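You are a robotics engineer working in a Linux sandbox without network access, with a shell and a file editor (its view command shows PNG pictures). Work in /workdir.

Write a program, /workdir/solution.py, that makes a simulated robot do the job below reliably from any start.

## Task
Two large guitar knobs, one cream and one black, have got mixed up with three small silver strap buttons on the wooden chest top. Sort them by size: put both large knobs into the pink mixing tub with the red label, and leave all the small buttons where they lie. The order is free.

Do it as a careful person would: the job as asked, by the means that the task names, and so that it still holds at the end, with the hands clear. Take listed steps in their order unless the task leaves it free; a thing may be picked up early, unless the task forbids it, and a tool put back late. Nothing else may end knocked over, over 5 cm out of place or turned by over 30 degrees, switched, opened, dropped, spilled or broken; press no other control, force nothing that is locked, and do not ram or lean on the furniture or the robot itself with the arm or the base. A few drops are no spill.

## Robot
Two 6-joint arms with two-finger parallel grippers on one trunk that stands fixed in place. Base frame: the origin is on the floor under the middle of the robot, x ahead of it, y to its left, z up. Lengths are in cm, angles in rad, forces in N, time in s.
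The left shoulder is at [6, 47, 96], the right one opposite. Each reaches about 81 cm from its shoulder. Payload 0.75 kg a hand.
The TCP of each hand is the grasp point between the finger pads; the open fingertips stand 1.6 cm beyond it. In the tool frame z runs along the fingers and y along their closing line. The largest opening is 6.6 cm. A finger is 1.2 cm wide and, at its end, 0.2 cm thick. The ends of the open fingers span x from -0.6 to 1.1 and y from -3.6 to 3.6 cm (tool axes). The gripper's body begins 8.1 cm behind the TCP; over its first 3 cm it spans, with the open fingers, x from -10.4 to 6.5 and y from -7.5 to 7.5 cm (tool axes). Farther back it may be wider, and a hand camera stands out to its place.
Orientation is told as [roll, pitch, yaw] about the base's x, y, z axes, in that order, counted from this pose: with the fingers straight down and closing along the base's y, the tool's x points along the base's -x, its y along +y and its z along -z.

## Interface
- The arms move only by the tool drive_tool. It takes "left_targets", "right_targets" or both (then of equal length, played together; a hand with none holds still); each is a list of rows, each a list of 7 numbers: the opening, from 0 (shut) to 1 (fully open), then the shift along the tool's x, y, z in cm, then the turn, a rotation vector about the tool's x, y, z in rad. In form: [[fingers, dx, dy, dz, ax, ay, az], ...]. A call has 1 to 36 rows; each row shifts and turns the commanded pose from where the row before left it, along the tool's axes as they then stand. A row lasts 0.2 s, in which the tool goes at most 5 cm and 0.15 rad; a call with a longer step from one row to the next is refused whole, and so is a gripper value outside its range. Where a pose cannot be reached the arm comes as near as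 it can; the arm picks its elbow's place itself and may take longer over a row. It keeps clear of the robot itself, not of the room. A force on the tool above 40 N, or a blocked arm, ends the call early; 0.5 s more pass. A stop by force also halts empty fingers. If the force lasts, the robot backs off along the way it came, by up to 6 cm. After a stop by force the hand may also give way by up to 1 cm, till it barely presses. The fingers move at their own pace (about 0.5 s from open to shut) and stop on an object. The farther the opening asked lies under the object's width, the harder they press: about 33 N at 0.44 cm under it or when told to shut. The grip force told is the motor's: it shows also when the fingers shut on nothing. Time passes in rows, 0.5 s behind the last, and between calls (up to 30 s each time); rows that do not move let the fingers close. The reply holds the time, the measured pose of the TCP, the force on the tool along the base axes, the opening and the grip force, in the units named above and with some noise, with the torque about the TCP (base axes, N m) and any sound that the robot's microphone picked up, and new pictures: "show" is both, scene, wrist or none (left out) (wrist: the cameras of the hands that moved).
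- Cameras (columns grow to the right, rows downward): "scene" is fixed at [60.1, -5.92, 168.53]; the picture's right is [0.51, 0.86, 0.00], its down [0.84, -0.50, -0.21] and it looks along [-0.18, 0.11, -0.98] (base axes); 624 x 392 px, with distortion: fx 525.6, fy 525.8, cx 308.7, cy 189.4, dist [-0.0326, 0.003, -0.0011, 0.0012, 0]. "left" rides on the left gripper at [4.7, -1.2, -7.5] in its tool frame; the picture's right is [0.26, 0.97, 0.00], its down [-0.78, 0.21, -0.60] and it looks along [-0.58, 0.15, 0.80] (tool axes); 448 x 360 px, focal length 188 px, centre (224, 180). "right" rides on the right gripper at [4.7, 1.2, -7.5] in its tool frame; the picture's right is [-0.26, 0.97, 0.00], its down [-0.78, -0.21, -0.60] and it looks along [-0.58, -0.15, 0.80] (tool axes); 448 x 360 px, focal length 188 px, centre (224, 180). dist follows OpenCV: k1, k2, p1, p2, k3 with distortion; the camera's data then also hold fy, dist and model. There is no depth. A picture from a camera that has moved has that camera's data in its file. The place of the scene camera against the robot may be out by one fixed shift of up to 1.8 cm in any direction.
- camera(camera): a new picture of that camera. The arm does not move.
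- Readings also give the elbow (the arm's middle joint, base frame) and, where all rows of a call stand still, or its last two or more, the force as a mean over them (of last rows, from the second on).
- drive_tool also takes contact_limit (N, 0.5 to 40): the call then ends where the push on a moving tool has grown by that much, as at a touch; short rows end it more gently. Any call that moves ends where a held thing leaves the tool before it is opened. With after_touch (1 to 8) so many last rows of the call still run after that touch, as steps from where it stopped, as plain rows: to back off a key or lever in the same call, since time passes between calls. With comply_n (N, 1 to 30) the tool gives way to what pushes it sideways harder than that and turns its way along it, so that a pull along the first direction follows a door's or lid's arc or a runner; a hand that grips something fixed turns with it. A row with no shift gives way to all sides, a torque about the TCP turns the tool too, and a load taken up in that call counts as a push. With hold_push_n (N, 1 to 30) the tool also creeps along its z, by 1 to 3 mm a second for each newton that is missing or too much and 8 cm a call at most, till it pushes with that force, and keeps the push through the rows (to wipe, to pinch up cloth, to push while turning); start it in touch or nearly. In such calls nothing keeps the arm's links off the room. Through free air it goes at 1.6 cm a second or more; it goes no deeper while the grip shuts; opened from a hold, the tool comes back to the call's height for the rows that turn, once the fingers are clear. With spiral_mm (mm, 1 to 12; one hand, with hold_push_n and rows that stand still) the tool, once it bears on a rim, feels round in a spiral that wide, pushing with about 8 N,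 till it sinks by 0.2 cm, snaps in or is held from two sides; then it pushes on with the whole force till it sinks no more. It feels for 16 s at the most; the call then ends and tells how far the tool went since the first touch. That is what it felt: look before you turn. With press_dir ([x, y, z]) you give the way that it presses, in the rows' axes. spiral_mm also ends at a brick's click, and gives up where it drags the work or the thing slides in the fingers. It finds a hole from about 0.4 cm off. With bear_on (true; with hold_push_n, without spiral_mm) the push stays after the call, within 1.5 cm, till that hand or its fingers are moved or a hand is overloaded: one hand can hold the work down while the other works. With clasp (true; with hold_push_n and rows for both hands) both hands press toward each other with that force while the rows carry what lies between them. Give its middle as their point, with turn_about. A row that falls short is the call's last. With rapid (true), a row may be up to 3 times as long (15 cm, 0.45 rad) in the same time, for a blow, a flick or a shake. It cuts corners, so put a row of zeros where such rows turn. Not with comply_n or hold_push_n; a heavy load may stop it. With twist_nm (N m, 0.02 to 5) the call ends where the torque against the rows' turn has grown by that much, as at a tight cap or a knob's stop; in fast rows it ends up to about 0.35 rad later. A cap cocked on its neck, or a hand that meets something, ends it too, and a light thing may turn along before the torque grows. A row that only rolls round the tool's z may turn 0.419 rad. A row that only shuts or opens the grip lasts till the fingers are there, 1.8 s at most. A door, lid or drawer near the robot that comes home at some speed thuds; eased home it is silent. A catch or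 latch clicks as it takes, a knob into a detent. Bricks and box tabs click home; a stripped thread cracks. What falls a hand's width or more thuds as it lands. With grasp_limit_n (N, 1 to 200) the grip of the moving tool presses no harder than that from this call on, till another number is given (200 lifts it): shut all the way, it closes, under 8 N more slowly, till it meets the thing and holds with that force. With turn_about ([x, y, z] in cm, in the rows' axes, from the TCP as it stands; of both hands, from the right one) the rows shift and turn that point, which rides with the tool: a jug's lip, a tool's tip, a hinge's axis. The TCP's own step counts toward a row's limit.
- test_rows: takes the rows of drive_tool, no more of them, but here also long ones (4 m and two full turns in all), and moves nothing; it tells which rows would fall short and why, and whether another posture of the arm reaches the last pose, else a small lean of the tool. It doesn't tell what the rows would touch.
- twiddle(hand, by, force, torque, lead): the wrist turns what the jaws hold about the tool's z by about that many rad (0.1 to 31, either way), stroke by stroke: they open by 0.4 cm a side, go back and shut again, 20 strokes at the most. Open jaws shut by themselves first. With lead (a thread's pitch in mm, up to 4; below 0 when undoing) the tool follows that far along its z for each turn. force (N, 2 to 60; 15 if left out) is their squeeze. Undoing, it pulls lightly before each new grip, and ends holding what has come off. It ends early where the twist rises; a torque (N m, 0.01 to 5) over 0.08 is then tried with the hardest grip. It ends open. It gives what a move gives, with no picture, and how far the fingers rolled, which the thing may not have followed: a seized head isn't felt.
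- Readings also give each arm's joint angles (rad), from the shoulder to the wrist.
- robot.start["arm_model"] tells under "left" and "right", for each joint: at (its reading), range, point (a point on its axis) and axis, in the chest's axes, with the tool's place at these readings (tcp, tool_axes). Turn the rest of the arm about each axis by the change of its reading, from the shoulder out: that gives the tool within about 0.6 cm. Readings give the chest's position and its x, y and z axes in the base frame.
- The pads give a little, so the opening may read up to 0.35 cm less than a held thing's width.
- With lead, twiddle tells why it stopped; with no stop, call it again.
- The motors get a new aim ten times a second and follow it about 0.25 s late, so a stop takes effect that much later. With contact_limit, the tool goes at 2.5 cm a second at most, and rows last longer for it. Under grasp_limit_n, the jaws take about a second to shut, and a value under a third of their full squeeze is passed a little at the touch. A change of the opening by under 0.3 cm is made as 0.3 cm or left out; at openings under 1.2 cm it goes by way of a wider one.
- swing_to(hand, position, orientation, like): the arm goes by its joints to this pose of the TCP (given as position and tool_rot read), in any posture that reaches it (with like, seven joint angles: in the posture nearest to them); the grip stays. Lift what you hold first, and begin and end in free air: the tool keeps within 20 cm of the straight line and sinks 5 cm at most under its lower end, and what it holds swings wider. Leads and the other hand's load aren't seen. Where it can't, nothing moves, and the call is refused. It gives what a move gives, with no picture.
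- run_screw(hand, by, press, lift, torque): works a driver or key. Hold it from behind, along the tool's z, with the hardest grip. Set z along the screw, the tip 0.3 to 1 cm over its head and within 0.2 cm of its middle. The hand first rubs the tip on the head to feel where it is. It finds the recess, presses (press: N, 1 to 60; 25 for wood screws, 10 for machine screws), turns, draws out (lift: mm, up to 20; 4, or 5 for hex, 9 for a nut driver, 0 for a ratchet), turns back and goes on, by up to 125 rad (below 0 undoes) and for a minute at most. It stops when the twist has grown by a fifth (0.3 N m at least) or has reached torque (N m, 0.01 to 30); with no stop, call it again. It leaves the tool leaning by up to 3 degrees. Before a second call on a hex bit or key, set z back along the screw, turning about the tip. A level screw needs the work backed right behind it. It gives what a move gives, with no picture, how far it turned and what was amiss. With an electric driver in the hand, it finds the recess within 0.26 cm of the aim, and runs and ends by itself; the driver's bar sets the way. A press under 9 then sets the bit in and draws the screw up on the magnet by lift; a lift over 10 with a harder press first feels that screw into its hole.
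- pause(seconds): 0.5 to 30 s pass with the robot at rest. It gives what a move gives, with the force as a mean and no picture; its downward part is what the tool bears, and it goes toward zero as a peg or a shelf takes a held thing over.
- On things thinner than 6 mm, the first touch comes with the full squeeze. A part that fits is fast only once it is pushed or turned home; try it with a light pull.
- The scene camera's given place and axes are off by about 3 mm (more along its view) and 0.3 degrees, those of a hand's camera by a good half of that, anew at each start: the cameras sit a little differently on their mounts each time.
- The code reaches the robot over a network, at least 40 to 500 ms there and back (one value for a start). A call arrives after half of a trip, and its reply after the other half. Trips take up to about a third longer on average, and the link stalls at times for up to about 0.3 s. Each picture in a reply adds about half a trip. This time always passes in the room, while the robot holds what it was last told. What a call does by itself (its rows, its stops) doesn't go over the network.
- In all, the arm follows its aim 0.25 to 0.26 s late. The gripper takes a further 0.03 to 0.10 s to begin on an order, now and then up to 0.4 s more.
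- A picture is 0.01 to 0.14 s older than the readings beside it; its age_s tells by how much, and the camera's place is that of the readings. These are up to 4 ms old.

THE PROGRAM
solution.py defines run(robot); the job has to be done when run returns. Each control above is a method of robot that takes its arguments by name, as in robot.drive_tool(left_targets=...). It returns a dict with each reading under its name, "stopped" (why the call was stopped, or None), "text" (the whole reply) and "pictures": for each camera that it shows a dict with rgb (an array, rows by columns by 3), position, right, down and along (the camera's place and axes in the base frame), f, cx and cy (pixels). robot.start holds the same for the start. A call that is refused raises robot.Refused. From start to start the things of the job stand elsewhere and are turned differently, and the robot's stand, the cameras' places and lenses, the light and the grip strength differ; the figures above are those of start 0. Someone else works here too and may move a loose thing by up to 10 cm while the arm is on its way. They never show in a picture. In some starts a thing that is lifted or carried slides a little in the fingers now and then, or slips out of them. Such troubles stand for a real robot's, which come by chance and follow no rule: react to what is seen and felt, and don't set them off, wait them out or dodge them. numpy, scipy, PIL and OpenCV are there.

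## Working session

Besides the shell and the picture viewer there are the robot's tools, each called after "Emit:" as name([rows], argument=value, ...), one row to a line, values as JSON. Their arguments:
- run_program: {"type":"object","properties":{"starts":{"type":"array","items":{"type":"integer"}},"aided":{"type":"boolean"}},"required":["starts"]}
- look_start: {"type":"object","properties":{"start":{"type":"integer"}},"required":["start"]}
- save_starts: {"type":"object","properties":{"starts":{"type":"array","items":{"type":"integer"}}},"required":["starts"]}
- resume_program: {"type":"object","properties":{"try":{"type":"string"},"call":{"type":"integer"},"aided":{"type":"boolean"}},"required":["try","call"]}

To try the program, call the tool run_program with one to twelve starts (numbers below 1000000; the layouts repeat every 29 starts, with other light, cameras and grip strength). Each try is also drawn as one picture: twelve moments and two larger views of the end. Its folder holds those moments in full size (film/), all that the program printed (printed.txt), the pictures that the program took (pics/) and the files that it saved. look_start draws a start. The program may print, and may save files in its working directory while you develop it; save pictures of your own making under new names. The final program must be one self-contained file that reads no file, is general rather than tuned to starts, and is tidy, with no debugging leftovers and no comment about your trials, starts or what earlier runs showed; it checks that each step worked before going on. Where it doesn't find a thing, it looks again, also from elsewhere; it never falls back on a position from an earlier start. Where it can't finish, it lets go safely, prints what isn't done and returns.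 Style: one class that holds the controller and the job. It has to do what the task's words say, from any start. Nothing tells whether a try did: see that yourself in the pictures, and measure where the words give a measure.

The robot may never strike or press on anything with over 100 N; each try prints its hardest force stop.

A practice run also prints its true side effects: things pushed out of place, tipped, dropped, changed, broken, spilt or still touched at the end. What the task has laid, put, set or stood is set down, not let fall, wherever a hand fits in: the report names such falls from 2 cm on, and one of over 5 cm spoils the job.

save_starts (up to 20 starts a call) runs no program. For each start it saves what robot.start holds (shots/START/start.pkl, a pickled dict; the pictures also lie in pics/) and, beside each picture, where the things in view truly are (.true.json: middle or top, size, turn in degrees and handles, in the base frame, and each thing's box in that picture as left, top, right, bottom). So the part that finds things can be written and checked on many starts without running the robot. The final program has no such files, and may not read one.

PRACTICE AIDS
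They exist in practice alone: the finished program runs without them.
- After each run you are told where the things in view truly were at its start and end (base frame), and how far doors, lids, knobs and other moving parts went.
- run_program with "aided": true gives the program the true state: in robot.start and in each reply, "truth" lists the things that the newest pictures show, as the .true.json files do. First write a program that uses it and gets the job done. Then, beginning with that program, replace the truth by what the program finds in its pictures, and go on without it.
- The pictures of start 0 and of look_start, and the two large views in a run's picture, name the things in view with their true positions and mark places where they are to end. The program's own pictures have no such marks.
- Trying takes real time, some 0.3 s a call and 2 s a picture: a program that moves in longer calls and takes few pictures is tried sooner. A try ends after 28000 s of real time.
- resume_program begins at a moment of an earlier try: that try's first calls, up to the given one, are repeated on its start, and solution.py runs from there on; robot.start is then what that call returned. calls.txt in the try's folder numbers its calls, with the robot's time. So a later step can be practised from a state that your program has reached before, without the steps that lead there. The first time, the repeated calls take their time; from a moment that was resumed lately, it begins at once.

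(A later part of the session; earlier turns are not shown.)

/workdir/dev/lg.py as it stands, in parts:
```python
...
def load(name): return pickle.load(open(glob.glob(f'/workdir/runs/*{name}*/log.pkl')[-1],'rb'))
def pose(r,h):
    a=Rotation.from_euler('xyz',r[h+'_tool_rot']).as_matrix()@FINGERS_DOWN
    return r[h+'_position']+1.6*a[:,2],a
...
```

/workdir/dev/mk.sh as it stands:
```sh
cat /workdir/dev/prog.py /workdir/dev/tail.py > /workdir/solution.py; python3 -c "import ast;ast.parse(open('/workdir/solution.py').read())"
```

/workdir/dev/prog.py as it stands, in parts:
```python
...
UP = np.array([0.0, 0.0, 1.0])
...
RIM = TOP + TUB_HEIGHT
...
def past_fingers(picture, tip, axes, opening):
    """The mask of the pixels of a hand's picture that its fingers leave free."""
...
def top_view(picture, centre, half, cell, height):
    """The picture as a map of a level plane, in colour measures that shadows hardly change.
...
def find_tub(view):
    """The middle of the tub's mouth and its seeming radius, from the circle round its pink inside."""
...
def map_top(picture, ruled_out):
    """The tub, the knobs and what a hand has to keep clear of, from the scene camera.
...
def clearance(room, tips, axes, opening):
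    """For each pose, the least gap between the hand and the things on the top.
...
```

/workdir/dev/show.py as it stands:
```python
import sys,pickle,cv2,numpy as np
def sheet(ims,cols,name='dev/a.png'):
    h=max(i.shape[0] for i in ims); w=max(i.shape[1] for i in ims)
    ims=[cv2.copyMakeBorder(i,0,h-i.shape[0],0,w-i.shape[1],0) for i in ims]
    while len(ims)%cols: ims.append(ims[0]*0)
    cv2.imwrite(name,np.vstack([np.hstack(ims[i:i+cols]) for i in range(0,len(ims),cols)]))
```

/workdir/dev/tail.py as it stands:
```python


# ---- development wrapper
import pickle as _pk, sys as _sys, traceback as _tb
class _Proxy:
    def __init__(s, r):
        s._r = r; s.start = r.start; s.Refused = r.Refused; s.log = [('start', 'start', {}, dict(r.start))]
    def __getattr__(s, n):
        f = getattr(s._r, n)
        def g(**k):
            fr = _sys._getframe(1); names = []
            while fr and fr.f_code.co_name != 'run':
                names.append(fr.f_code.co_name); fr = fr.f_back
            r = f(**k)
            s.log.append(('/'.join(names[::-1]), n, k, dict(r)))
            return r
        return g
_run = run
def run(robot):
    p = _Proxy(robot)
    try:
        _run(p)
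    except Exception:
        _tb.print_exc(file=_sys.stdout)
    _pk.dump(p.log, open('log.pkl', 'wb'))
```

```bash
cd /workdir; sed -n 1000,1010p dev/prog.py; sh dev/mk.sh; ls runs; cat dev/lg.py
```

```text
        for kind in KNOBS:
            print(f"The {kind} knob is in the tub." if kind in self.stowed else
                  f"Not done: the {kind} knob isn't known to be in the tub.")


def run(robot):
    KnobSorter(robot).sort()
DEBUG=[]
003_start0
004_start0
005_start0
006_start20
006_start6
007_start0
008_start0
009_start14
009_start21
009_start26
009_start9
010_start12
010_start16
010_start2
010_start23
010_start5
011_start0
011_start11
011_start12
011_start2
011_start23
import sys,pickle,glob,numpy as np
sys.path.insert(0,'/workdir/dev')
exec(open('/workdir/dev/prog.py').read())
np.set_printoptions(suppress=True,linewidth=200)
def load(name): return pickle.load(open(glob.glob(f'/workdir/runs/*{name}*/log.pkl')[-1],'rb'))
def pose(r,h):
    a=Rotation.from_euler('xyz',r[h+'_tool_rot']).as_matrix()@FINGERS_DOWN
    return r[h+'_position']+1.6*a[:,2],a
if __name__=='__main__':
    L=load(sys.argv[1]); a,b=(int(sys.argv[2]),int(sys.argv[3])) if len(sys.argv)>2 else (0,9999)
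    h='left'
    for i,(who,n,k,r) in enumerate(L):
        if n=='drive_tool': h='left' if 'left_targets' in k else 'right'
        if not a<=i<=b: continue
        who=who.replace('sort/','').replace('/drive','').replace('/move','')
        if n=='camera':
            tr=' '.join(f"{t['name'][:5]}{np.round(t['centre'],2)}" for t in r.get('truth',[]) if 'mixing' in t['name'] or t['name'] in('cream volume knob','black volume knob'))
            print(i,who,k['camera'],tr); continue
        if n=='start': continue
        t,ax=pose(r,h); D,ang=arm_angles(h,t,ax)
        rows=np.array(k.get(h+'_targets',[[0]*7]))
        ex=[l for l in r['text'].split('\n') if not l.startswith(('left_','right_','chest','t:')) and 'joints allow' not in l]
        print(i,f"{r['t']:.1f}",who,h[0],len(rows),'cmd',(ax@rows[:,1:4].sum(0)).round(1),'tip',t.round(2),f'D{D:.1f}',ang[2:].round(2),'F',np.round(r[h+'_wrist_force']).astype(int),'w',r[h+'_gripper_width'],r[h+'_gripper_force'],*([r['stopped']] if r['stopped'] else ex))
```

Emit:
run_program(starts=[3,1,18,27], aided=true)

```text
start 3: the program ran to its end; ended at 174 s after 123 calls; force stops 0; side effects: none; picture: runs/012_start3/film.png
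truly, at the start (base frame, cm): cream volume knob middle [59.8, -2.5, 75.7], turned 5.0 degrees; stained mixing tub middle [62.7, -12.9, 80.8], turned 13.0 degrees; black volume knob middle [59.0, 5.0, 75.7], turned -146.0 degrees; chrome strap button middle [46.6, 8.8, 75.6], turned -77.0 degrees; chrome strap button middle [66.9, 1.0, 75.6], turned 75.0 degrees; chrome strap button middle [52.8, -9.1, 75.6], turned -28.0 degrees; yellow sanding sponge middle [42.0, -25.0, 76.3]; tack cloth middle [47.0, 27.1, 75.2], its own corners [[34.5, 35.4, 75.1], [38.8, 14.2, 75.1], [59.7, 19.1, 75.3], [55.3, 39.6, 75.1]], 95% lying open
truly, at the end (base frame, cm): cream volume knob middle [61.5, -16.1, 76.1], turned -98.0 degrees; stained mixing tub middle [61.5, -14.3, 80.8], turned 12.0 degrees; black volume knob middle [62.3, -13.1, 76.4], turned 80.0 degrees; chrome strap button middle [46.6, 8.8, 75.6], turned -77.0 degrees; chrome strap button middle [66.9, 1.0, 75.6], turned 75.0 degrees; chrome strap button middle [52.8, -9.1, 75.6], turned -28.0 degrees; yellow sanding sponge middle [42.0, -25.0, 76.3]; tack cloth middle [47.0, 27.1, 75.2], its own corners [[34.5, 35.4, 75.1], [38.8, 14.2, 75.1], [59.7, 19.1, 75.3], [55.3, 39.6, 75.1]], 95% lying open
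truly, parts that move: shop radio volume knob turns from 0 (shut) to 270 (open) degrees: 0 at the start, 0 to 0 on the way, 0 at the end; shop radio tuning knob turns from 0 (shut) to 270 (open) degrees: 0 at the start, 0 to 0 on the way, 0 at the end; top template chest drawer slides from 0 (shut) to 393 (open) mm: 0 at the start, 0 to 0 on the way, 0 at the end; second template chest drawer slides from 0 (shut) to 393 (open) mm: 0 at the start, 0 to 0 on the way, 0 at the end; third template chest drawer slides from 0 (shut) to 393 (open) mm: 0 at the start, 0 to 0 on the way, 0 at the end
l black False [32.  0.] 0.6  z0.4 [-0.09 -0.12] w2.24
r black True [20.  0.] 0.1  z0.1 [-0.1 -0.2] w2.38
r cream True [ 37. -10.] 5.5  z0.7 [-0.04  0.16] w2.27
The cream knob is in the tub.
The black knob is in the tub.

start 1: the program ran to its end; ended at 177 s after 115 calls; force stops 0; side effects: none; picture: runs/012_start1/film.png
truly, at the start (base frame, cm): cream volume knob middle [47.3, -9.2, 75.7], turned -131.0 degrees; stained mixing tub middle [53.8, -22.2, 80.8], turned -12.0 degrees; black volume knob middle [49.3, 5.3, 75.7], turned 73.0 degrees; chrome strap button middle [42.2, 5.0, 75.6], turned 36.0 degrees; chrome strap button middle [56.0, -13.6, 75.6], turned -113.0 degrees; chrome strap button middle [37.5, -9.1, 75.6], turned 148.0 degrees; tack cloth middle [42.0, 22.1, 75.2], its own corners [[29.5, 30.4, 75.1], [33.8, 9.2, 75.1], [54.7, 14.1, 75.3], [50.3, 34.6, 75.1]], 95% lying open; red wiping rag middle [70.0, 13.5, 116.3], its own corners [[68.6, 23.5, 106.4], [69.0, 4.3, 106.6], [70.9, 4.4, 106.8], [70.5, 23.1, 107.1]], 8% lying open; yellow sanding sponge middle [37.0, -30.0, 76.3]; shop radio volume knob middle [65.1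, -5.2, 80.6], turned to 0.0 degrees (shut 0.0, open 270.0); shop radio middle [70.2, 0.0, 84.6], turned -90.0 degrees; top template chest drawer middle [44.4, -3.0, 64.7], slid to 0.0 (shut 0.0, open 39.3); shop radio tuning knob middle [65.1, -9.9, 80.6], turned to 0.0 degrees (shut 0.0, open 270.0)
truly, at the end (base frame, cm): cream volume knob middle [53.5, -21.5, 76.1], turned -157.0 degrees; stained mixing tub middle [53.8, -22.2, 80.8], turned -12.0 degrees; black volume knob middle [55.9, -22.5, 76.1], turned 72.0 degrees; chrome strap button middle [42.2, 5.0, 75.6], turned 36.0 degrees; chrome strap button middle [56.0, -13.6, 75.6], turned -113.0 degrees; chrome strap button middle [37.5, -9.1, 75.6], turned 148.0 degrees; yellow sanding sponge middle [37.0, -30.0, 76.3]; tack cloth middle [42.0, 22.1, 75.2], its own corners [[29.5, 30.4, 75.1], [33.8, 9.2, 75.1], [54.7, 14.1, 75.3], [50.3, 34.6, 75.1]], 95% lying open; blue foam pad middle [68.0, -30.0, 76.5]
truly, parts that move: shop radio volume knob turns from 0 (shut) to 270 (open) degrees: 0 at the start, 0 to 0 on the way, 0 at the end; top template chest drawer slides from 0 (shut) to 393 (open) mm: 0 at the start, 0 to 0 on the way, 0 at the end; shop radio tuning knob turns from 0 (shut) to 270 (open) degrees: 0 at the start, 0 to 0 on the way, 0 at the end; second template chest drawer slides from 0 (shut) to 393 (open) mm: 0 at the start, 0 to 0 on the way, 0 at the end
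r cream True [20.  0.] 0.2  z0.1 [-0.06  0.09] w2.39
r black True [34.  0.] 0.8  z-0.1 [ 0.1  -0.16] w2.26
Setback: stopped in row 4 (right hand): the held thing left the tool; the commanded pose is now the measured one
r black True [34.  0.] 1.0  z-0.1 [ 0.15 -0.04] w2.3
The cream knob is in the tub.
The black knob is in the tub.

start 18: the program ran to its end; ended at 312 s after 176 calls; force stops 0; side effects: none; picture: runs/012_start18/film.png
truly, at the start (base frame, cm): cream volume knob middle [49.2, 7.1, 75.7], turned -7.0 degrees; stained mixing tub middle [59.3, -2.5, 80.8], turned 12.0 degrees; black volume knob middle [62.8, 18.3, 75.7], turned 118.0 degrees; chrome strap button middle [47.2, 14.0, 75.6], turned -154.0 degrees; chrome strap button middle [67.8, 1.5, 75.6], turned 158.0 degrees; chrome strap button middle [46.7, 0.6, 75.6], turned -3.0 degrees; yellow sanding sponge middle [42.0, -15.0, 76.3]; tack cloth middle [47.0, 37.1, 75.2], its own corners [[34.5, 45.4, 75.1], [38.8, 24.2, 75.1], [59.7, 29.1, 75.3], [55.3, 49.6, 75.1]], 95% lying open
truly, at the end (base frame, cm): cream volume knob middle [61.0, -3.6, 76.4], turned -109.0 degrees; stained mixing tub middle [58.8, -3.2, 80.8], turned 6.0 degrees; black volume knob middle [58.3, -3.7, 76.4], turned -121.0 degrees; chrome strap button middle [47.2, 14.0, 75.6], turned -154.0 degrees; chrome strap button middle [67.8, 1.5, 75.6], turned 158.0 degrees; chrome strap button middle [46.7, 0.6, 75.6], turned -3.0 degrees; tack cloth middle [47.0, 37.1, 75.2], its own corners [[34.5, 45.4, 75.1], [38.8, 24.2, 75.1], [59.7, 29.1, 75.3], [55.3, 49.6, 75.1]], 95% lying open; yellow sanding sponge middle [42.0, -15.0, 76.3]; blue wiping rag middle [75.0, 52.7, 116.3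], its own corners [[74.5, 62.7, 106.2], [73.6, 43.7, 107.2], [75.8, 43.6, 106.5], [76.4, 62.8, 107.3]], 8% lying open; red wiping rag middle [75.0, 28.5, 116.3], its own corners [[73.7, 38.5, 106.4], [74.0, 19.3, 106.6], [75.9, 19.4, 106.8], [75.5, 38.1, 107.1]], 8% lying open
truly, parts that move: shop radio tuning knob turns from 0 (shut) to 270 (open) degrees: 0 at the start, 0 to 0 on the way, 0 at the end; top template chest drawer slides from 0 (shut) to 393 (open) mm: 0 at the start, 0 to 0 on the way, 0 at the end; shop radio volume knob turns from 0 (shut) to 270 (open) degrees: 0 at the start, 0 to 0 on the way, 0 at the end; second template chest drawer slides from 0 (shut) to 393 (open) mm: 0 at the start, 0 to 0 on the way, 0 at the end; third template chest drawer slides from 0 (shut) to 393 (open) mm: 0 at the start, 0 to 0 on the way, 0 at the end
r cream True [34.  0.] 0.9  z-0.6 [ 0.22 -0.39] w2.35
l black False [24.  0.] 0.1  z0.3 [-0.08  0.  ] w2.28
r black True [20.  0.] 0.0  z-0.6 [ 0.01 -0.45] w2.3
  found {'black': array([61.4850073 , 18.62603109, 75.45      ])}
l black False [22.  0.] 0.3Setback: the left hand doesn't see the black knob
  found {'black': array([55.17064444,  9.01208585, 75.45      ])}
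l black False [20.  0.] 0.3Setback: the left hand doesn't see the black knob
The cream knob is in the tub.
The black knob is in the tub.

start 27: the program ran to its end; ended at 228 s after 179 calls; force stops 0; side effects: none; picture: runs/012_start27/film.png
truly, at the start (base frame, cm): cream volume knob middle [57.5, 4.9, 75.7], turned 19.0 degrees; stained mixing tub middle [61.5, -10.2, 80.8], turned 92.0 degrees; black volume knob middle [59.4, 20.8, 75.7], turned -99.0 degrees; chrome strap button middle [48.7, 11.6, 75.6], turned 114.0 degrees; chrome strap button middle [64.1, 10.0, 75.6], turned 5.0 degrees; chrome strap button middle [48.7, -0.6, 75.6], turned 45.0 degrees; yellow sanding sponge middle [42.0, -15.0, 76.3]; tack cloth middle [47.0, 37.1, 75.2], its own corners [[34.5, 45.4, 75.1], [38.8, 24.2, 75.1], [59.7, 29.1, 75.3], [55.3, 49.6, 75.1]], 95% lying open; top template chest drawer middle [49.4, 12.0, 64.7], slid to 0.0 (shut 0.0, open 39.3)
truly, at the end (base frame, cm): cream volume knob middle [62.8, -11.6, 76.4], turned -11.0 degrees; stained mixing tub middle [61.3, -10.6, 80.8], turned 90.0 degrees; black volume knob middle [61.0, -10.6, 76.1], turned -139.0 degrees; chrome strap button middle [48.7, 11.6, 75.6], turned 114.0 degrees; chrome strap button middle [64.1, 10.0, 75.6], turned 5.0 degrees; chrome strap button middle [48.7, -0.6, 75.6], turned 45.0 degrees; tack cloth middle [47.0, 37.1, 75.2], its own corners [[34.5, 45.4, 75.1], [38.8, 24.2, 75.1], [59.7, 29.1, 75.3], [55.3, 49.6, 75.1]], 95% lying open; yellow sanding sponge middle [42.0, -15.0, 76.3]; blue wiping rag middle [75.0, 52.7, 116.3], its own corners [[74.5, 62.7, 106.2], [73.6, 43.7, 107.2], [75.8, 43.6, 106.5], [76.4, 62.8, 107.3]],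 8% lying open; red wiping rag middle [75.0, 28.5, 116.3], its own corners [[73.6, 38.5, 106.4], [74.0, 19.3, 106.6], [75.9, 19.4, 106.8], [75.5, 38.2, 107.1]], 8% lying open
truly, parts that move: top template chest drawer slides from 0 (shut) to 393 (open) mm: 0 at the start, 0 to 0 on the way, 0 at the end; shop radio volume knob turns from 0 (shut) to 270 (open) degrees: 0 at the start, 0 to 0 on the way, 0 at the end; shop radio tuning knob turns from 0 (shut) to 270 (open) degrees: 0 at the start, 0 to 0 on the way, 0 at the end; second template chest drawer slides from 0 (shut) to 393 (open) mm: 0 at the start, 0 to 0 on the way, 0 at the end; third template chest drawer slides from 0 (shut) to 393 (open) mm: 0 at the start, 0 to 0 on the way, 0 at the end
l black False [20.  0.] 0.1Setback: the left hand doesn't see the black knob
l black False [20.  0.] 0.1  z0.6 [-0.09  0.02] w2.44
r black True [24.  0.] 0.3  z0.4 [-0.11 -0.14] w2.39
l cream False [32.  0.] 0.5  z0.5 [-0.06 -0.26] w2.3
r cream True [22.  0.] 0.1  z0.4 [-0.2  -0.15] w2.35
The cream knob is in the tub.
The black knob is in the tub.
```

```bash
cd /workdir; cat dev/jumps.py; cat > dev/tubmove.py <<'E'
import sys,glob,pickle,numpy as np
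for f in sorted(glob.glob(f'/workdir/runs/{sys.argv[1]}*/log.pkl')):
    L=pickle.load(open(f,'rb')); last={}
    print(f.split('/')[-2])
    for i,(who,n,k,r) in enumerate(L):
        for j,t in enumerate(r.get('truth',[]) or []):
            if 'mixing' in t['name']:
                c=np.array(t['centre'])
                if 'tub' in last and np.linalg.norm(c-last['tub'][1])>0.12: print('  tub',last['tub'][0],'->',i,who.replace('sort/attempt/next_step/',''),(c-last['tub'][1]).round(2))
                last['tub']=(i,c)
E
python3 dev/tubmove.py 012; python3 dev/tubmove.py 011;  python3 dev/tubmove.py 010
```

```text
import sys;sys.path.insert(0,'/workdir/dev')
from lg import *
for d in sorted(sum([glob.glob(f'/workdir/runs/{a}_*/log.pkl') for a in sys.argv[1:]],[])):
    L=pickle.load(open(d,'rb')); last={}; gripped=False; out=[]
    for i,(who,n,k,r) in enumerate(L):
        if n=='drive_tool' and list(k.values())[0][0][0]==0: gripped=i
        if n in('camera','start'):
            for t in r.get('truth',[]):
                if not any(x in t['name'] for x in('cream vol','black vol','mixing','strap')) or 'strap' in t['name']: continue
                c=np.array(t['centre']); nm=t['name'][:5]
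                if nm in last and apart(c,last[nm][0])>2 and c[2]<82:
                    was=gripped and gripped>last[nm][1]
                    lost=any('left the tool' in (x[3].get('stopped') or '') for x in L[last[nm][1]:i])
                    if not was or lost: out.append(f"{i}{' LOST' if lost else ''} {nm} {last[nm][0].round(0)}->{c[:2].round(0)} {apart(c,last[nm][0]):.0f}")
                last[nm]=c,i
    print(d.split('/')[-2],'; '.join(out))
012_start1
012_start18
  tub 35 -> 36 move_knob/put_in_tub/open_fingers/drive [0.1 0.1 0. ]
  tub 36 -> 37 move_knob/put_in_tub/lift/move/follow/drive [-0.3 -0.7  0. ]
  tub 115 -> 116 move_knob/put_in_tub/open_fingers/drive [-0.2  0.2  0. ]
  tub 116 -> 117 move_knob/put_in_tub/lift/move/follow/drive [-0.1 -0.3  0. ]
012_start27
  tub 82 -> 83 move_knob/put_in_tub/lift/move/follow/drive [-0.2 -0.4  0. ]
012_start3
  tub 60 -> 61 move_knob/put_in_tub/open_fingers/drive [ 0.  -0.2  0. ]
  tub 61 -> 62 move_knob/put_in_tub/lift/move/follow/drive [-0.8 -0.5  0. ]
  tub 100 -> 101 move_knob/put_in_tub/open_fingers/drive [-0.1 -0.3  0. ]
  tub 101 -> 102 move_knob/put_in_tub/lift/move/follow/drive [-0.3 -0.4  0. ]
011_start0
011_start11
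  tub 3 -> 4 sort/trial/reach/move/follow/drive [-0.7  6.3  0. ]
  tub 7 -> 8 sort/trial/reach/move/follow/drive [ 1.9 -0.4  0. ]
  tub 10 -> 11 sort/trial/reach/move/follow/drive [ 0.4 -0.5  0. ]
  tub 180 -> 181 sort/trial/reach/move/follow/drive [ 0.1  0.  -0.1]
  tub 181 -> 182 sort/trial/touch_down/bear_down/drive [ 0.1  0.1 -0.1]
  tub 187 -> 188 sort/survey/park/lift/move/follow/drive [-0.1 -0.1  0.2]
  tub 335 -> 336 sort/put/reach/move/follow/drive [ 2.3 -1.3 -0.2]
  tub 342 -> 343 sort/put/touch_down/bear_down/drive [-0.1 -0.1  0. ]
  tub 347 -> 348 sort/survey/park/lift/move/follow/drive [ 1.8 -1.4  0.2]
011_start12
011_start2
  tub 3 -> 4 sort/trial/reach/move/follow/drive [-0.2 -7.9  0. ]
011_start23
010_start12
010_start16
010_start2
010_start23
010_start5
```

```bash
cd /workdir; python3 dev/lg.py 012_start3 48 68 | cut -c1-260 | sed 's/attempt.next_step.move_knob.//'; echo; python3 dev/lg.py 012_start3 90 106 | cut -c1-260| sed 's/attempt.next_step.move_knob.//'; cat dev/pics.py
```

```text
48 attempt/next_step_knob/pick/sight_knob/look/picture right cream[59.8 -2.5 75.7] stain[ 62.7 -12.9  80.8] black[46.7 -0.2 75.7]
49 77.6 attempt/next_step_knob/pick/bear_down r 8 cmd [0. 0. 0.] tip [47.15  0.17 75.09] D55.8 [0.21 0.85 2.55] F [-16 -16   8] w 2.38 9.1
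50 79.2 attempt/next_step_knob/pick/lift/follow r 5 cmd [-0.2 -1.   6.4] tip [45.95 -1.04 78.6 ] D55.1 [0.21 0.93 2.56] F [16 17 -7] w 2.4 6.2
51 83.0 attempt/next_step_knob/put_in_tub/carry/follow r 13 cmd [ 10.5 -14.4  10.3] tip [ 61.75 -13.27  92.53] D55.5 [0.19 0.86 2.81] F [-20 -10  -3] w 2.39 6.4
52 84.1 attempt/next_step_knob/put_in_tub/enter_tub/sight_tub/look r 1 cmd [0. 0. 0.] tip [ 61.8  -13.25  92.55] D55.5 [0.18 0.86 2.81] F [-21 -10  -2] w 2.39 6.5
53 attempt/next_step_knob/put_in_tub/enter_tub/sight_tub/look/picture right cream[59.8 -2.5 75.7] stain[ 62.7 -12.9  80.8] black[ 61.6 -13.7  93.2]
54 85.7 attempt/next_step_knob/put_in_tub/enter_tub/reach/follow r 4 cmd [ 1.3  0.8 -4.8] tip [ 63.16 -12.54  87.73] D56.1 [0.19 0.8  2.8 ] F [-21 -11   1] w 2.39 6.4
55 86.8 attempt/next_step_knob/put_in_tub/enter_tub/sight_tub/look r 1 cmd [0. 0. 0.] tip [ 63.2  -12.52  87.72] D56.1 [0.19 0.8  2.8 ] F [-20 -10   1] w 2.39 6.3
56 attempt/next_step_knob/put_in_tub/enter_tub/sight_tub/look/picture right cream[59.8 -2.5 75.7] stain[ 62.7 -12.9  80.8] black[ 63.  -13.   88.3]
57 88.1 attempt/next_step_knob/put_in_tub/enter_tub/reach/follow r 2 cmd [-0.1  0.3 -2.9] tip [ 63.57 -12.37  85.39] D55.9 [0.2  0.73 2.79] F [3 3 5] w 2.39 6.1
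58 88.9 attempt/next_step_knob/put_in_tub/enter_tub/reach/follow r 1 cmd [-0.5  0.1 -0.6] tip [ 63.01 -12.29  84.19] D55.5 [0.21 0.7  2.79] F [7 3 3] w 2.39 6.1
59 90.0 attempt/next_step_knob/put_in_tub/enter_tub/sight_tub/look r 1 cmd [0. 0. 0.] tip [ 62.98 -12.29  84.13] D55.5 [0.21 0.7  2.79] F [7 3 4] w 2.39 6.4
60 attempt/next_step_knob/put_in_tub/enter_tub/sight_tub/look/picture right cream[59.8 -2.5 75.7] stain[ 62.7 -12.9  80.8] black[ 62.8 -12.8  84.7]
61 91.5 attempt/next_step_knob/put_in_tub/open_fingers r 2 cmd [0. 0. 0.] tip [ 62.92 -12.27  84.09] D55.4 [0.21 0.7  2.78] F [3 1 2] w 3.1 0.0
62 92.9 attempt/next_step_knob/put_in_tub/lift/follow r 4 cmd [-2.6 -2.6  9. ] tip [ 59.86 -14.6   91.06] D53.5 [0.21 0.8  2.78] F [20 10 -1] w 3.1 0.0
63 94.0 attempt/next_step_knob/put_in_tub/inspect_tub/reach/follow r 2 cmd [ 2.   1.6 -0.2] tip [ 61.85 -13.58  92.97] D55.5 [0.18 0.87 2.81] F [-20 -12  -2] w 6.59 0.1
64 94.8 attempt/next_step_knob/put_in_tub/inspect_tub/reach/follow r 1 cmd [ 0.   0.5 -2.1] tip [ 61.82 -12.93  90.88] D55.8 [0.16 0.87 2.82] F [-21 -12  -3] w 6.59 0.1
65 95.9 attempt/next_step_knob/put_in_tub/inspect_tub/look r 1 cmd [0. 0. 0.] tip [ 61.82 -12.9   90.87] D55.8 [0.16 0.87 2.82] F [-16  -9   0] w 6.59 0.2
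66 attempt/next_step_knob/put_in_tub/inspect_tub/look/picture right cream[59.8 -2.5 75.7] stain[ 61.9 -13.6  80.8] black[ 63.5 -12.2  76.4]
67 97.4 attempt/next_step_knob/put_in_tub/inspect_tub/reach/follow r 3 cmd [ 0.2 -0.1  5.9] tip [ 61.73 -12.97  94.81] D57.3 [0.16 1.03 2.84] F [-8 -4 -6] w 6.59 0.1
68 98.5 attempt/next_step_knob/put_in_tub/inspect_tub/look r 1 cmd [0. 0. 0.] tip [ 61.76 -13.01  94.92] D57.4 [0.16 1.04 2.84] F [-8 -3 -6] w 6.59 0.1

90 134.0 attempt/next_step_knob/pick/lift/follow r 5 cmd [-2.  -0.4  6. ] tip [57.63 -3.28 77.85] D56.5 [-0.53  0.7  -2.05] F [ 19  19 -10] w 2.21 3.0
91 138.0 attempt/next_step_knob/put_in_tub/carry/follow r 14 cmd [  5.3 -10.7  13.4] tip [ 60.77 -13.76  92.83] D55.6 [-0.15  0.93 -2.82] F [-21 -13  -4] w 2.21 3.6
92 139.1 attempt/next_step_knob/put_in_tub/enter_tub/sight_tub/look r 1 cmd [0. 0. 0.] tip [ 60.82 -13.74  92.82] D55.6 [-0.14  0.93 -2.82] F [-20 -12  -3] w 2.21 2.9
93 attempt/next_step_knob/put_in_tub/enter_tub/sight_tub/look/picture right cream[ 60.9 -13.8  93. ] stain[ 61.9 -13.6  80.8] black[ 63.5 -12.2  76.4]
94 140.7 attempt/next_step_knob/put_in_tub/enter_tub/reach/follow r 4 cmd [ 1.7  0.4 -5. ] tip [ 62.42 -13.35  87.83] D56.2 [-0.14  0.86 -2.82] F [-20 -13   1] w 2.21 2.9
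95 141.8 attempt/next_step_knob/put_in_tub/enter_tub/sight_tub/look r 1 cmd [0. 0. 0.] tip [ 62.47 -13.33  87.78] D56.1 [-0.15  0.86 -2.82] F [-21 -12   0] w 2.21 2.5
96 attempt/next_step_knob/put_in_tub/enter_tub/sight_tub/look/picture right cream[ 62.5 -13.5  88. ] stain[ 61.9 -13.6  80.8] black[ 63.5 -12.2  76.4]
97 143.1 attempt/next_step_knob/put_in_tub/enter_tub/reach/follow r 2 cmd [-0.   0.1 -2.8] tip [ 62.77 -13.15  85.59] D55.9 [-0.15  0.79 -2.81] F [3 3 4] w 2.21 2.8
98 143.9 attempt/next_step_knob/put_in_tub/enter_tub/reach/follow r 1 cmd [-0.4 -0.1 -0.7] tip [ 62.44 -13.36  84.52] D55.4 [-0.16  0.76 -2.8 ] F [6 3 4] w 2.21 2.7
99 145.0 attempt/next_step_knob/put_in_tub/enter_tub/sight_tub/look r 1 cmd [0. 0. 0.] tip [ 62.41 -13.37  84.46] D55.4 [-0.16  0.76 -2.8 ] F [6 5 5] w 2.21 2.7
100 attempt/next_step_knob/put_in_tub/enter_tub/sight_tub/look/picture right cream[ 62.5 -13.5  84.7] stain[ 61.9 -13.6  80.8] black[ 63.5 -12.2  76.4]
101 146.5 attempt/next_step_knob/put_in_tub/open_fingers r 2 cmd [0. 0. 0.] tip [ 62.37 -13.34  84.31] D55.3 [-0.15  0.76 -2.81] F [7 6 3] w 3.01 0.0
102 147.9 attempt/next_step_knob/put_in_tub/lift/follow r 4 cmd [-2.9 -1.   8.8] tip [ 59.34 -14.57  90.84] D54.0 [-0.15  0.86 -2.81] F [20 13 -1] w 3.01 0.0
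103 149.0 attempt/next_step_knob/put_in_tub/inspect_tub/reach/follow r 2 cmd [1.8 0.8 0.1] tip [ 60.67 -13.81  93.05] D55.5 [-0.15  0.93 -2.82] F [-21 -13  -4] w 6.6 0.0
104 149.9 attempt/next_step_knob/put_in_tub/inspect_tub/reach/follow r 1 cmd [ 0.5  0.  -2.1] tip [ 61.11 -13.68  90.89] D55.9 [-0.15  0.93 -2.83] F [-22 -13  -2] w 6.6 0.0
105 151.0 attempt/next_step_knob/put_in_tub/inspect_tub/look r 1 cmd [0. 0. 0.] tip [ 61.15 -13.67  90.9 ] D55.9 [-0.15  0.93 -2.83] F [-20 -12  -2] w 6.6 0.0
106 attempt/next_step_knob/put_in_tub/inspect_tub/look/picture right cream[ 61.5 -16.1  76.1] stain[ 61.5 -14.3  80.8] black[ 62.3 -13.1  76.4]
import sys;sys.path.insert(0,'/workdir/dev')
from lg import *
from show import sheet
L=load(sys.argv[1]); ids=[int(a) for a in sys.argv[2:]]
ims=[]
for i,(who,n,k,r) in enumerate(L):
    if n=='camera' and (i in ids or (not ids and k['camera']!='scene')):
        im=r['pictures'][k['camera']]['rgb'][...,::-1].copy()
        if k['camera']!='scene' and not ids: im=im[30:280,80:380].copy()
        cv2.putText(im,str(i),(5,20),0,.6,(0,255,0),2); ims.append(im)
sheet(ims,6 if not ids else 3,'/workdir/dev/a.png')
```

```bash
cd /workdir; cat > dev/t_drop.py <<'E'
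import sys;sys.path.insert(0,'/workdir/dev')
from lg import *
for f in sorted(sum([glob.glob(f'/workdir/runs/{a}_*/log.pkl') for a in sys.argv[1:]],[])):
    L=pickle.load(open(f,'rb'))
    top=map_top(L[[i for i,x in enumerate(L) if x[1]=='camera'][0]][3]['pictures']['scene'],dict(cream=[],black=[]))
    for i,(who,n,k,r) in enumerate(L):
        if 'put_in_tub/open_fingers' in who:
            h='right' if 'right_targets' in k else 'left'
            tip,ax=pose(r,h); pr=L[i-1][3]
            tr={t['name'][:5]:np.array(t['centre']) for t in pr['truth'] if 'mixing' in t['name'] or t['name'] in('cream volume knob','black volume knob')}
            held=max((v for kk,v in tr.items() if kk!='stain'),key=lambda v:v[2])
            pic=dict(pr['pictures'][h]); pic['free']=past_fingers(pic,*pose(L[i-2][3],h),2.3)
            seen=find_tub(top_view(pic,np.append(tr['stain'][:2],RIM),18.0,0.15,RIM))
            room=SimpleNamespace(view=top.view,shift=(0,0),fields=[],tub=seen[:2])
            g=clearance(room,tip[None]-(seen[2]-RIM)*UP,ax[None],r[h+'_gripper_width'])
            truetip=held+0.7*ax[:,2]*0-0.6*UP
            room.tub=tr['stain'][:2]
            g2=clearance(room,truetip[None],ax[None],r[h+'_gripper_width'])
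            mv=np.array([t['centre'] for t in r['truth'] if 'mixing' in t['name']][0])-tr['stain'] if any('mixing' in t['name'] for t in r['truth']) else None
            print(f.split('/')[-2],i,'lean',np.degrees(np.arccos(-ax[2,2])).round(),'tip-seen',(tip-seen).round(1),'knob-tub',(held-np.append(tr['stain'][:2],RIM)).round(1),'gap',g.round(2),g2.round(2),'w',r[h+'_gripper_width'],'moved',mv.round(1))
E
python3 dev/t_drop.py 012 010 009
```

```text
012_start1 32 lean 11.0 tip-seen [ 0.2 -0.5 -3. ] knob-tub [ 0.  -0.5 -2.1] gap [0.48] [0.61] w 3.1 moved [0. 0. 0.]
012_start1 90 lean 9.0 tip-seen [-0.1  0.1 -3.8] knob-tub [ 0.6  0.6 -3.2] gap [0.3] [0.42] w 3.04 moved [0. 0. 0.]
012_start18 36 lean 38.0 tip-seen [ 0.7  0.  -1.1] knob-tub [ 0.6 -0.2 -0.2] gap [0.57] [0.7] w 3.06 moved [0.1 0.1 0. ]
012_start18 116 lean 38.0 tip-seen [ 0.6  0.3 -0.6] knob-tub [ 0.1 -0.1 -0.1] gap [1.13] [0.83] w 3.01 moved [-0.2  0.2  0. ]
012_start27 82 lean 35.0 tip-seen [ 0.3  0.5 -1.9] knob-tub [ 0.   0.1 -1.3] gap [0.21] [0.21] w 3.09 moved [0. 0. 0.]
012_start27 157 lean 32.0 tip-seen [ 0.8  0.5 -1.5] knob-tub [ 0.4  0.  -0.7] gap [0.85] [0.67] w 3.0 moved [0. 0. 0.]
012_start3 61 lean 33.0 tip-seen [ 0.4  0.4 -2.2] knob-tub [ 0.1  0.1 -1.8] gap [0.01] [-0.1] w 3.1 moved [ 0.  -0.2  0. ]
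012_start3 101 lean 30.0 tip-seen [ 0.6  0.  -2.1] knob-tub [ 0.6  0.1 -1.8] gap [0.2] [-0.03] w 3.01 moved [-0.1 -0.3  0. ]
```

```bash
cd /workdir; python3 dev/lg.py 012_start18 116 180 | grep -E "picture" | cut -c1-200 | sed 's/attempt.next_step.//'
```

```text
121 knob/put_in_tub/inspect_tub/look/picture right cream[61.  -3.6 76.4] stain[58.8 -3.2 80.8] black[58.3 -3.7 76.4]
125 knob/put_in_tub/inspect_tub/look/picture right cream[61.  -3.6 76.4] stain[58.8 -3.2 80.8] black[58.3 -3.7 76.4]
127 survey/picture scene cream[61.  -3.6 76.4] stain[58.8 -3.2 80.8] black[58.3 -3.7 76.4]
130 search_knobs/search_top/views/look/picture left cream[61.  -3.6 76.4] stain[58.8 -3.2 80.8] black[58.3 -3.7 76.4]
133 search_knobs/search_top/views/look/picture left cream[61.  -3.6 76.4] stain[58.8 -3.2 80.8] black[58.3 -3.7 76.4]
135 survey/picture scene cream[61.  -3.6 76.4] stain[58.8 -3.2 80.8] black[58.3 -3.7 76.4]
139 knob/pick/approach/sight_knob/look/picture left cream[61.  -3.6 76.4] stain[58.8 -3.2 80.8] black[58.3 -3.7 76.4]
140 knob/pick/approach/check_tub/picture scene cream[61.  -3.6 76.4] stain[58.8 -3.2 80.8] black[58.3 -3.7 76.4]
143 knob/pick/approach/sight_knob/look/picture left cream[61.  -3.6 76.4] stain[58.8 -3.2 80.8] black[58.3 -3.7 76.4]
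146 survey/picture scene cream[61.  -3.6 76.4] stain[58.8 -3.2 80.8] black[58.3 -3.7 76.4]
149 search_knobs/search_top/views/look/picture left cream[61.  -3.6 76.4] stain[58.8 -3.2 80.8] black[58.3 -3.7 76.4]
151 survey/picture scene cream[61.  -3.6 76.4] stain[58.8 -3.2 80.8] black[58.3 -3.7 76.4]
154 knob/pick/approach/sight_knob/look/picture left cream[61.  -3.6 76.4] stain[58.8 -3.2 80.8] black[58.3 -3.7 76.4]
155 knob/pick/approach/check_tub/picture scene cream[61.  -3.6 76.4] stain[58.8 -3.2 80.8] black[58.3 -3.7 76.4]
158 knob/pick/approach/sight_knob/look/picture left cream[61.  -3.6 76.4] stain[58.8 -3.2 80.8] black[58.3 -3.7 76.4]
161 survey/picture scene cream[61.  -3.6 76.4] stain[58.8 -3.2 80.8] black[58.3 -3.7 76.4]
164 search_knobs/search_top/views/look/picture left cream[61.  -3.6 76.4] stain[58.8 -3.2 80.8] black[58.3 -3.7 76.4]
167 search_knobs/search_top/views/look/picture left cream[61.  -3.6 76.4] stain[58.8 -3.2 80.8] black[58.3 -3.7 76.4]
171 search_knobs/search_top/views/look/picture right cream[61.  -3.6 76.4] stain[58.8 -3.2 80.8] black[58.3 -3.7 76.4]
174 search_knobs/search_top/views/look/picture right cream[61.  -3.6 76.4] stain[58.8 -3.2 80.8] black[58.3 -3.7 76.4]
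176 search_knobs/picture scene cream[61.  -3.6 76.4] stain[58.8 -3.2 80.8] black[58.3 -3.7 76.4]
```

```bash
cd /workdir; python3 dev/pics.py 012_start18 121 125 127 133 149 158
```

```text
(no output)
```

View /workdir/dev/a.png

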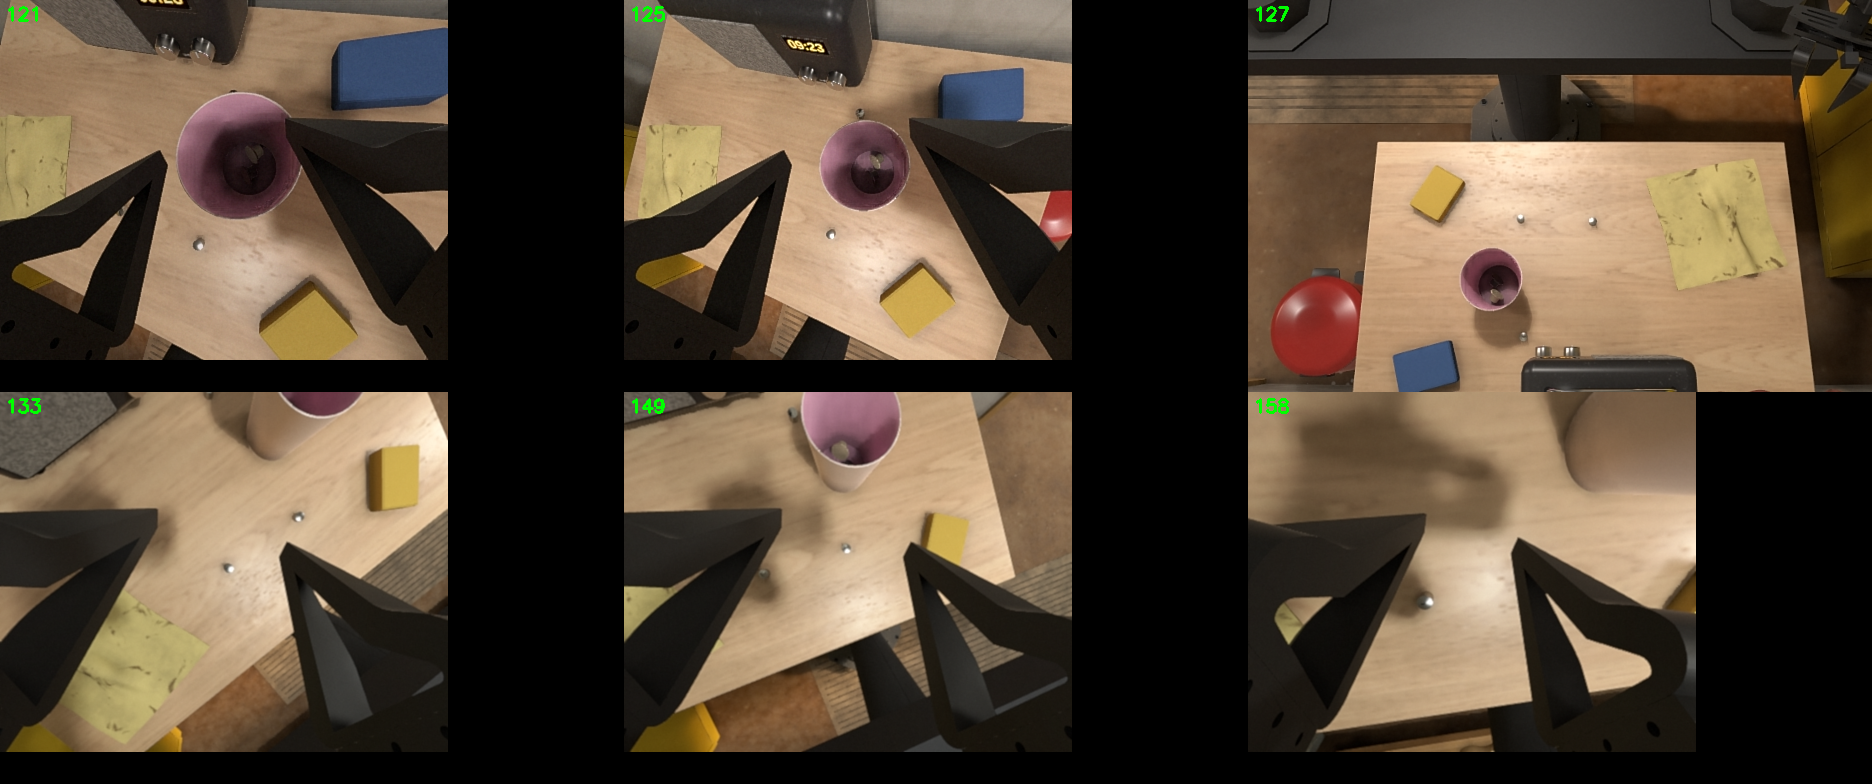

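```bash
cd /workdir; cat > dev/t_mask.py <<'E'
import sys;sys.path.insert(0,'/workdir/dev')
from lg import *
from show import sheet
ims=[]
for a in sys.argv[1:]:
    name,i=a.split(':'); i=int(i); L=load(name); who,n,k,r=L[i]; h=k['camera']
    pic=dict(r['pictures'][h]); pr=L[i-1][3]
    free=past_fingers(pic,*pose(pr,h),pr[h+'_gripper_width'])
    im=cv2.resize(pic['rgb'][...,::-1],None,fx=1.4,fy=1.4)
    cs=cv2.findContours(cv2.resize(free,None,fx=1.4,fy=1.4),cv2.RETR_LIST,cv2.CHAIN_APPROX_NONE)[0]
    cv2.drawContours(im,cs,-1,(0,255,0),1); ims.append(im)
sheet(ims,3,'/workdir/dev/a.png')
E
python3 dev/t_mask.py 012_start18:133 012_start18:149 012_start18:121 012_start18:158 012_start3:66 012_start1:37 2>&1 | tail -3
```

```text
    name,i=a.split(':'); i=int(i); L=load(name); who,n,k,r=L[i]; h=k['camera']
                                                                   ~^^^^^^^^^^
KeyError: 'camera'
```

View /workdir/dev/a.png

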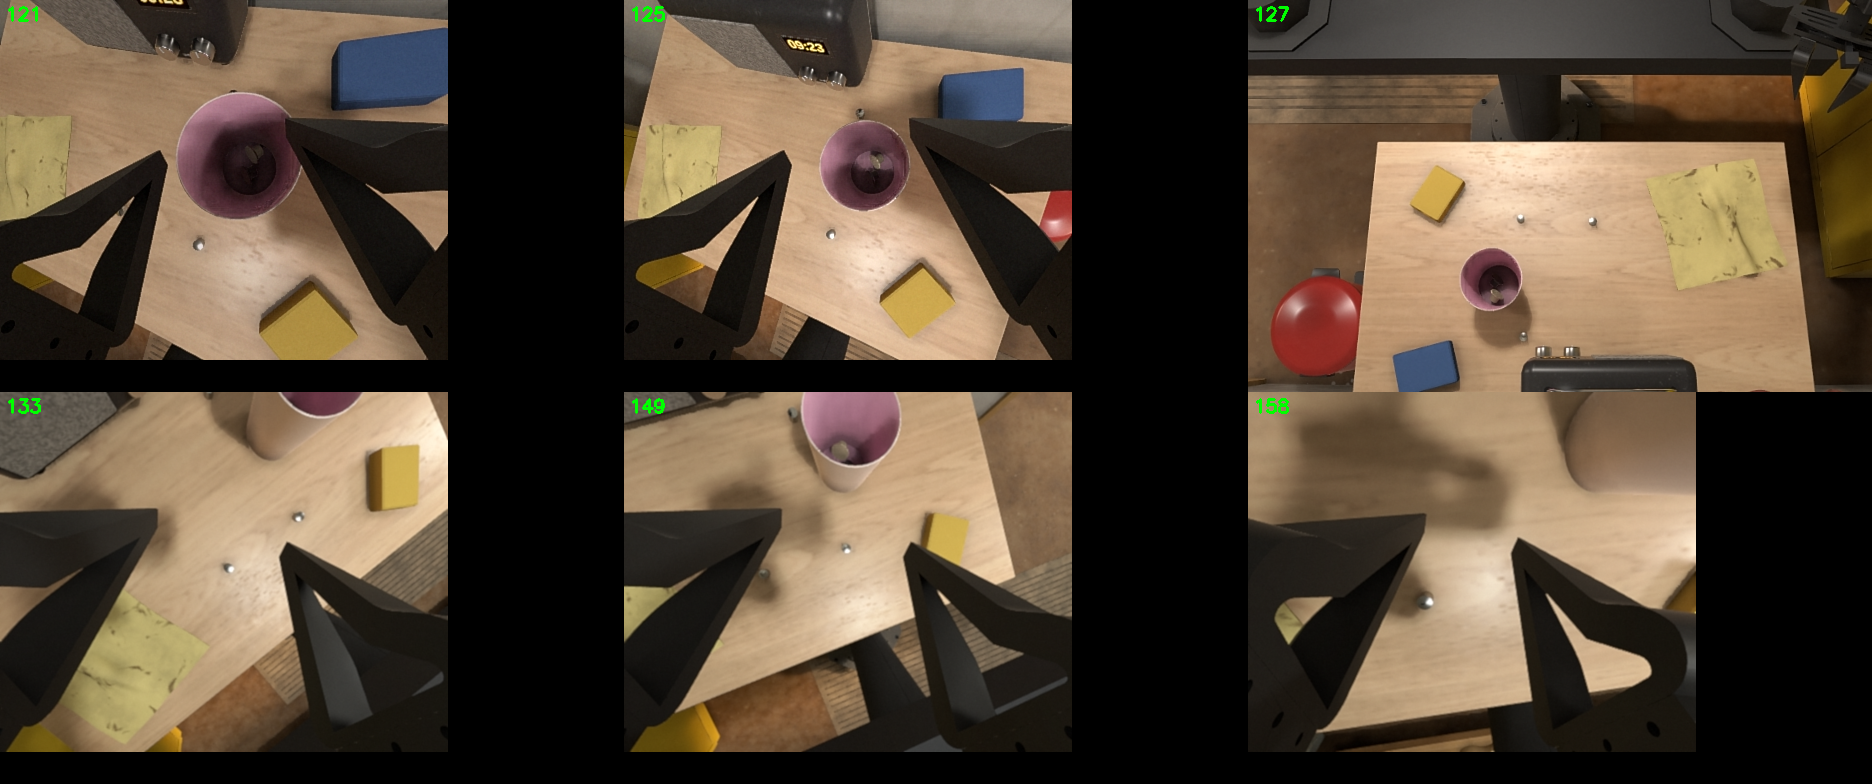

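```bash
cd /workdir; python3 dev/t_mask.py 012_start18:133 012_start18:149 012_start18:121 012_start18:158 012_start3:66 012_start3:106 2>&1 | tail -3
```

```text
(no output)
```

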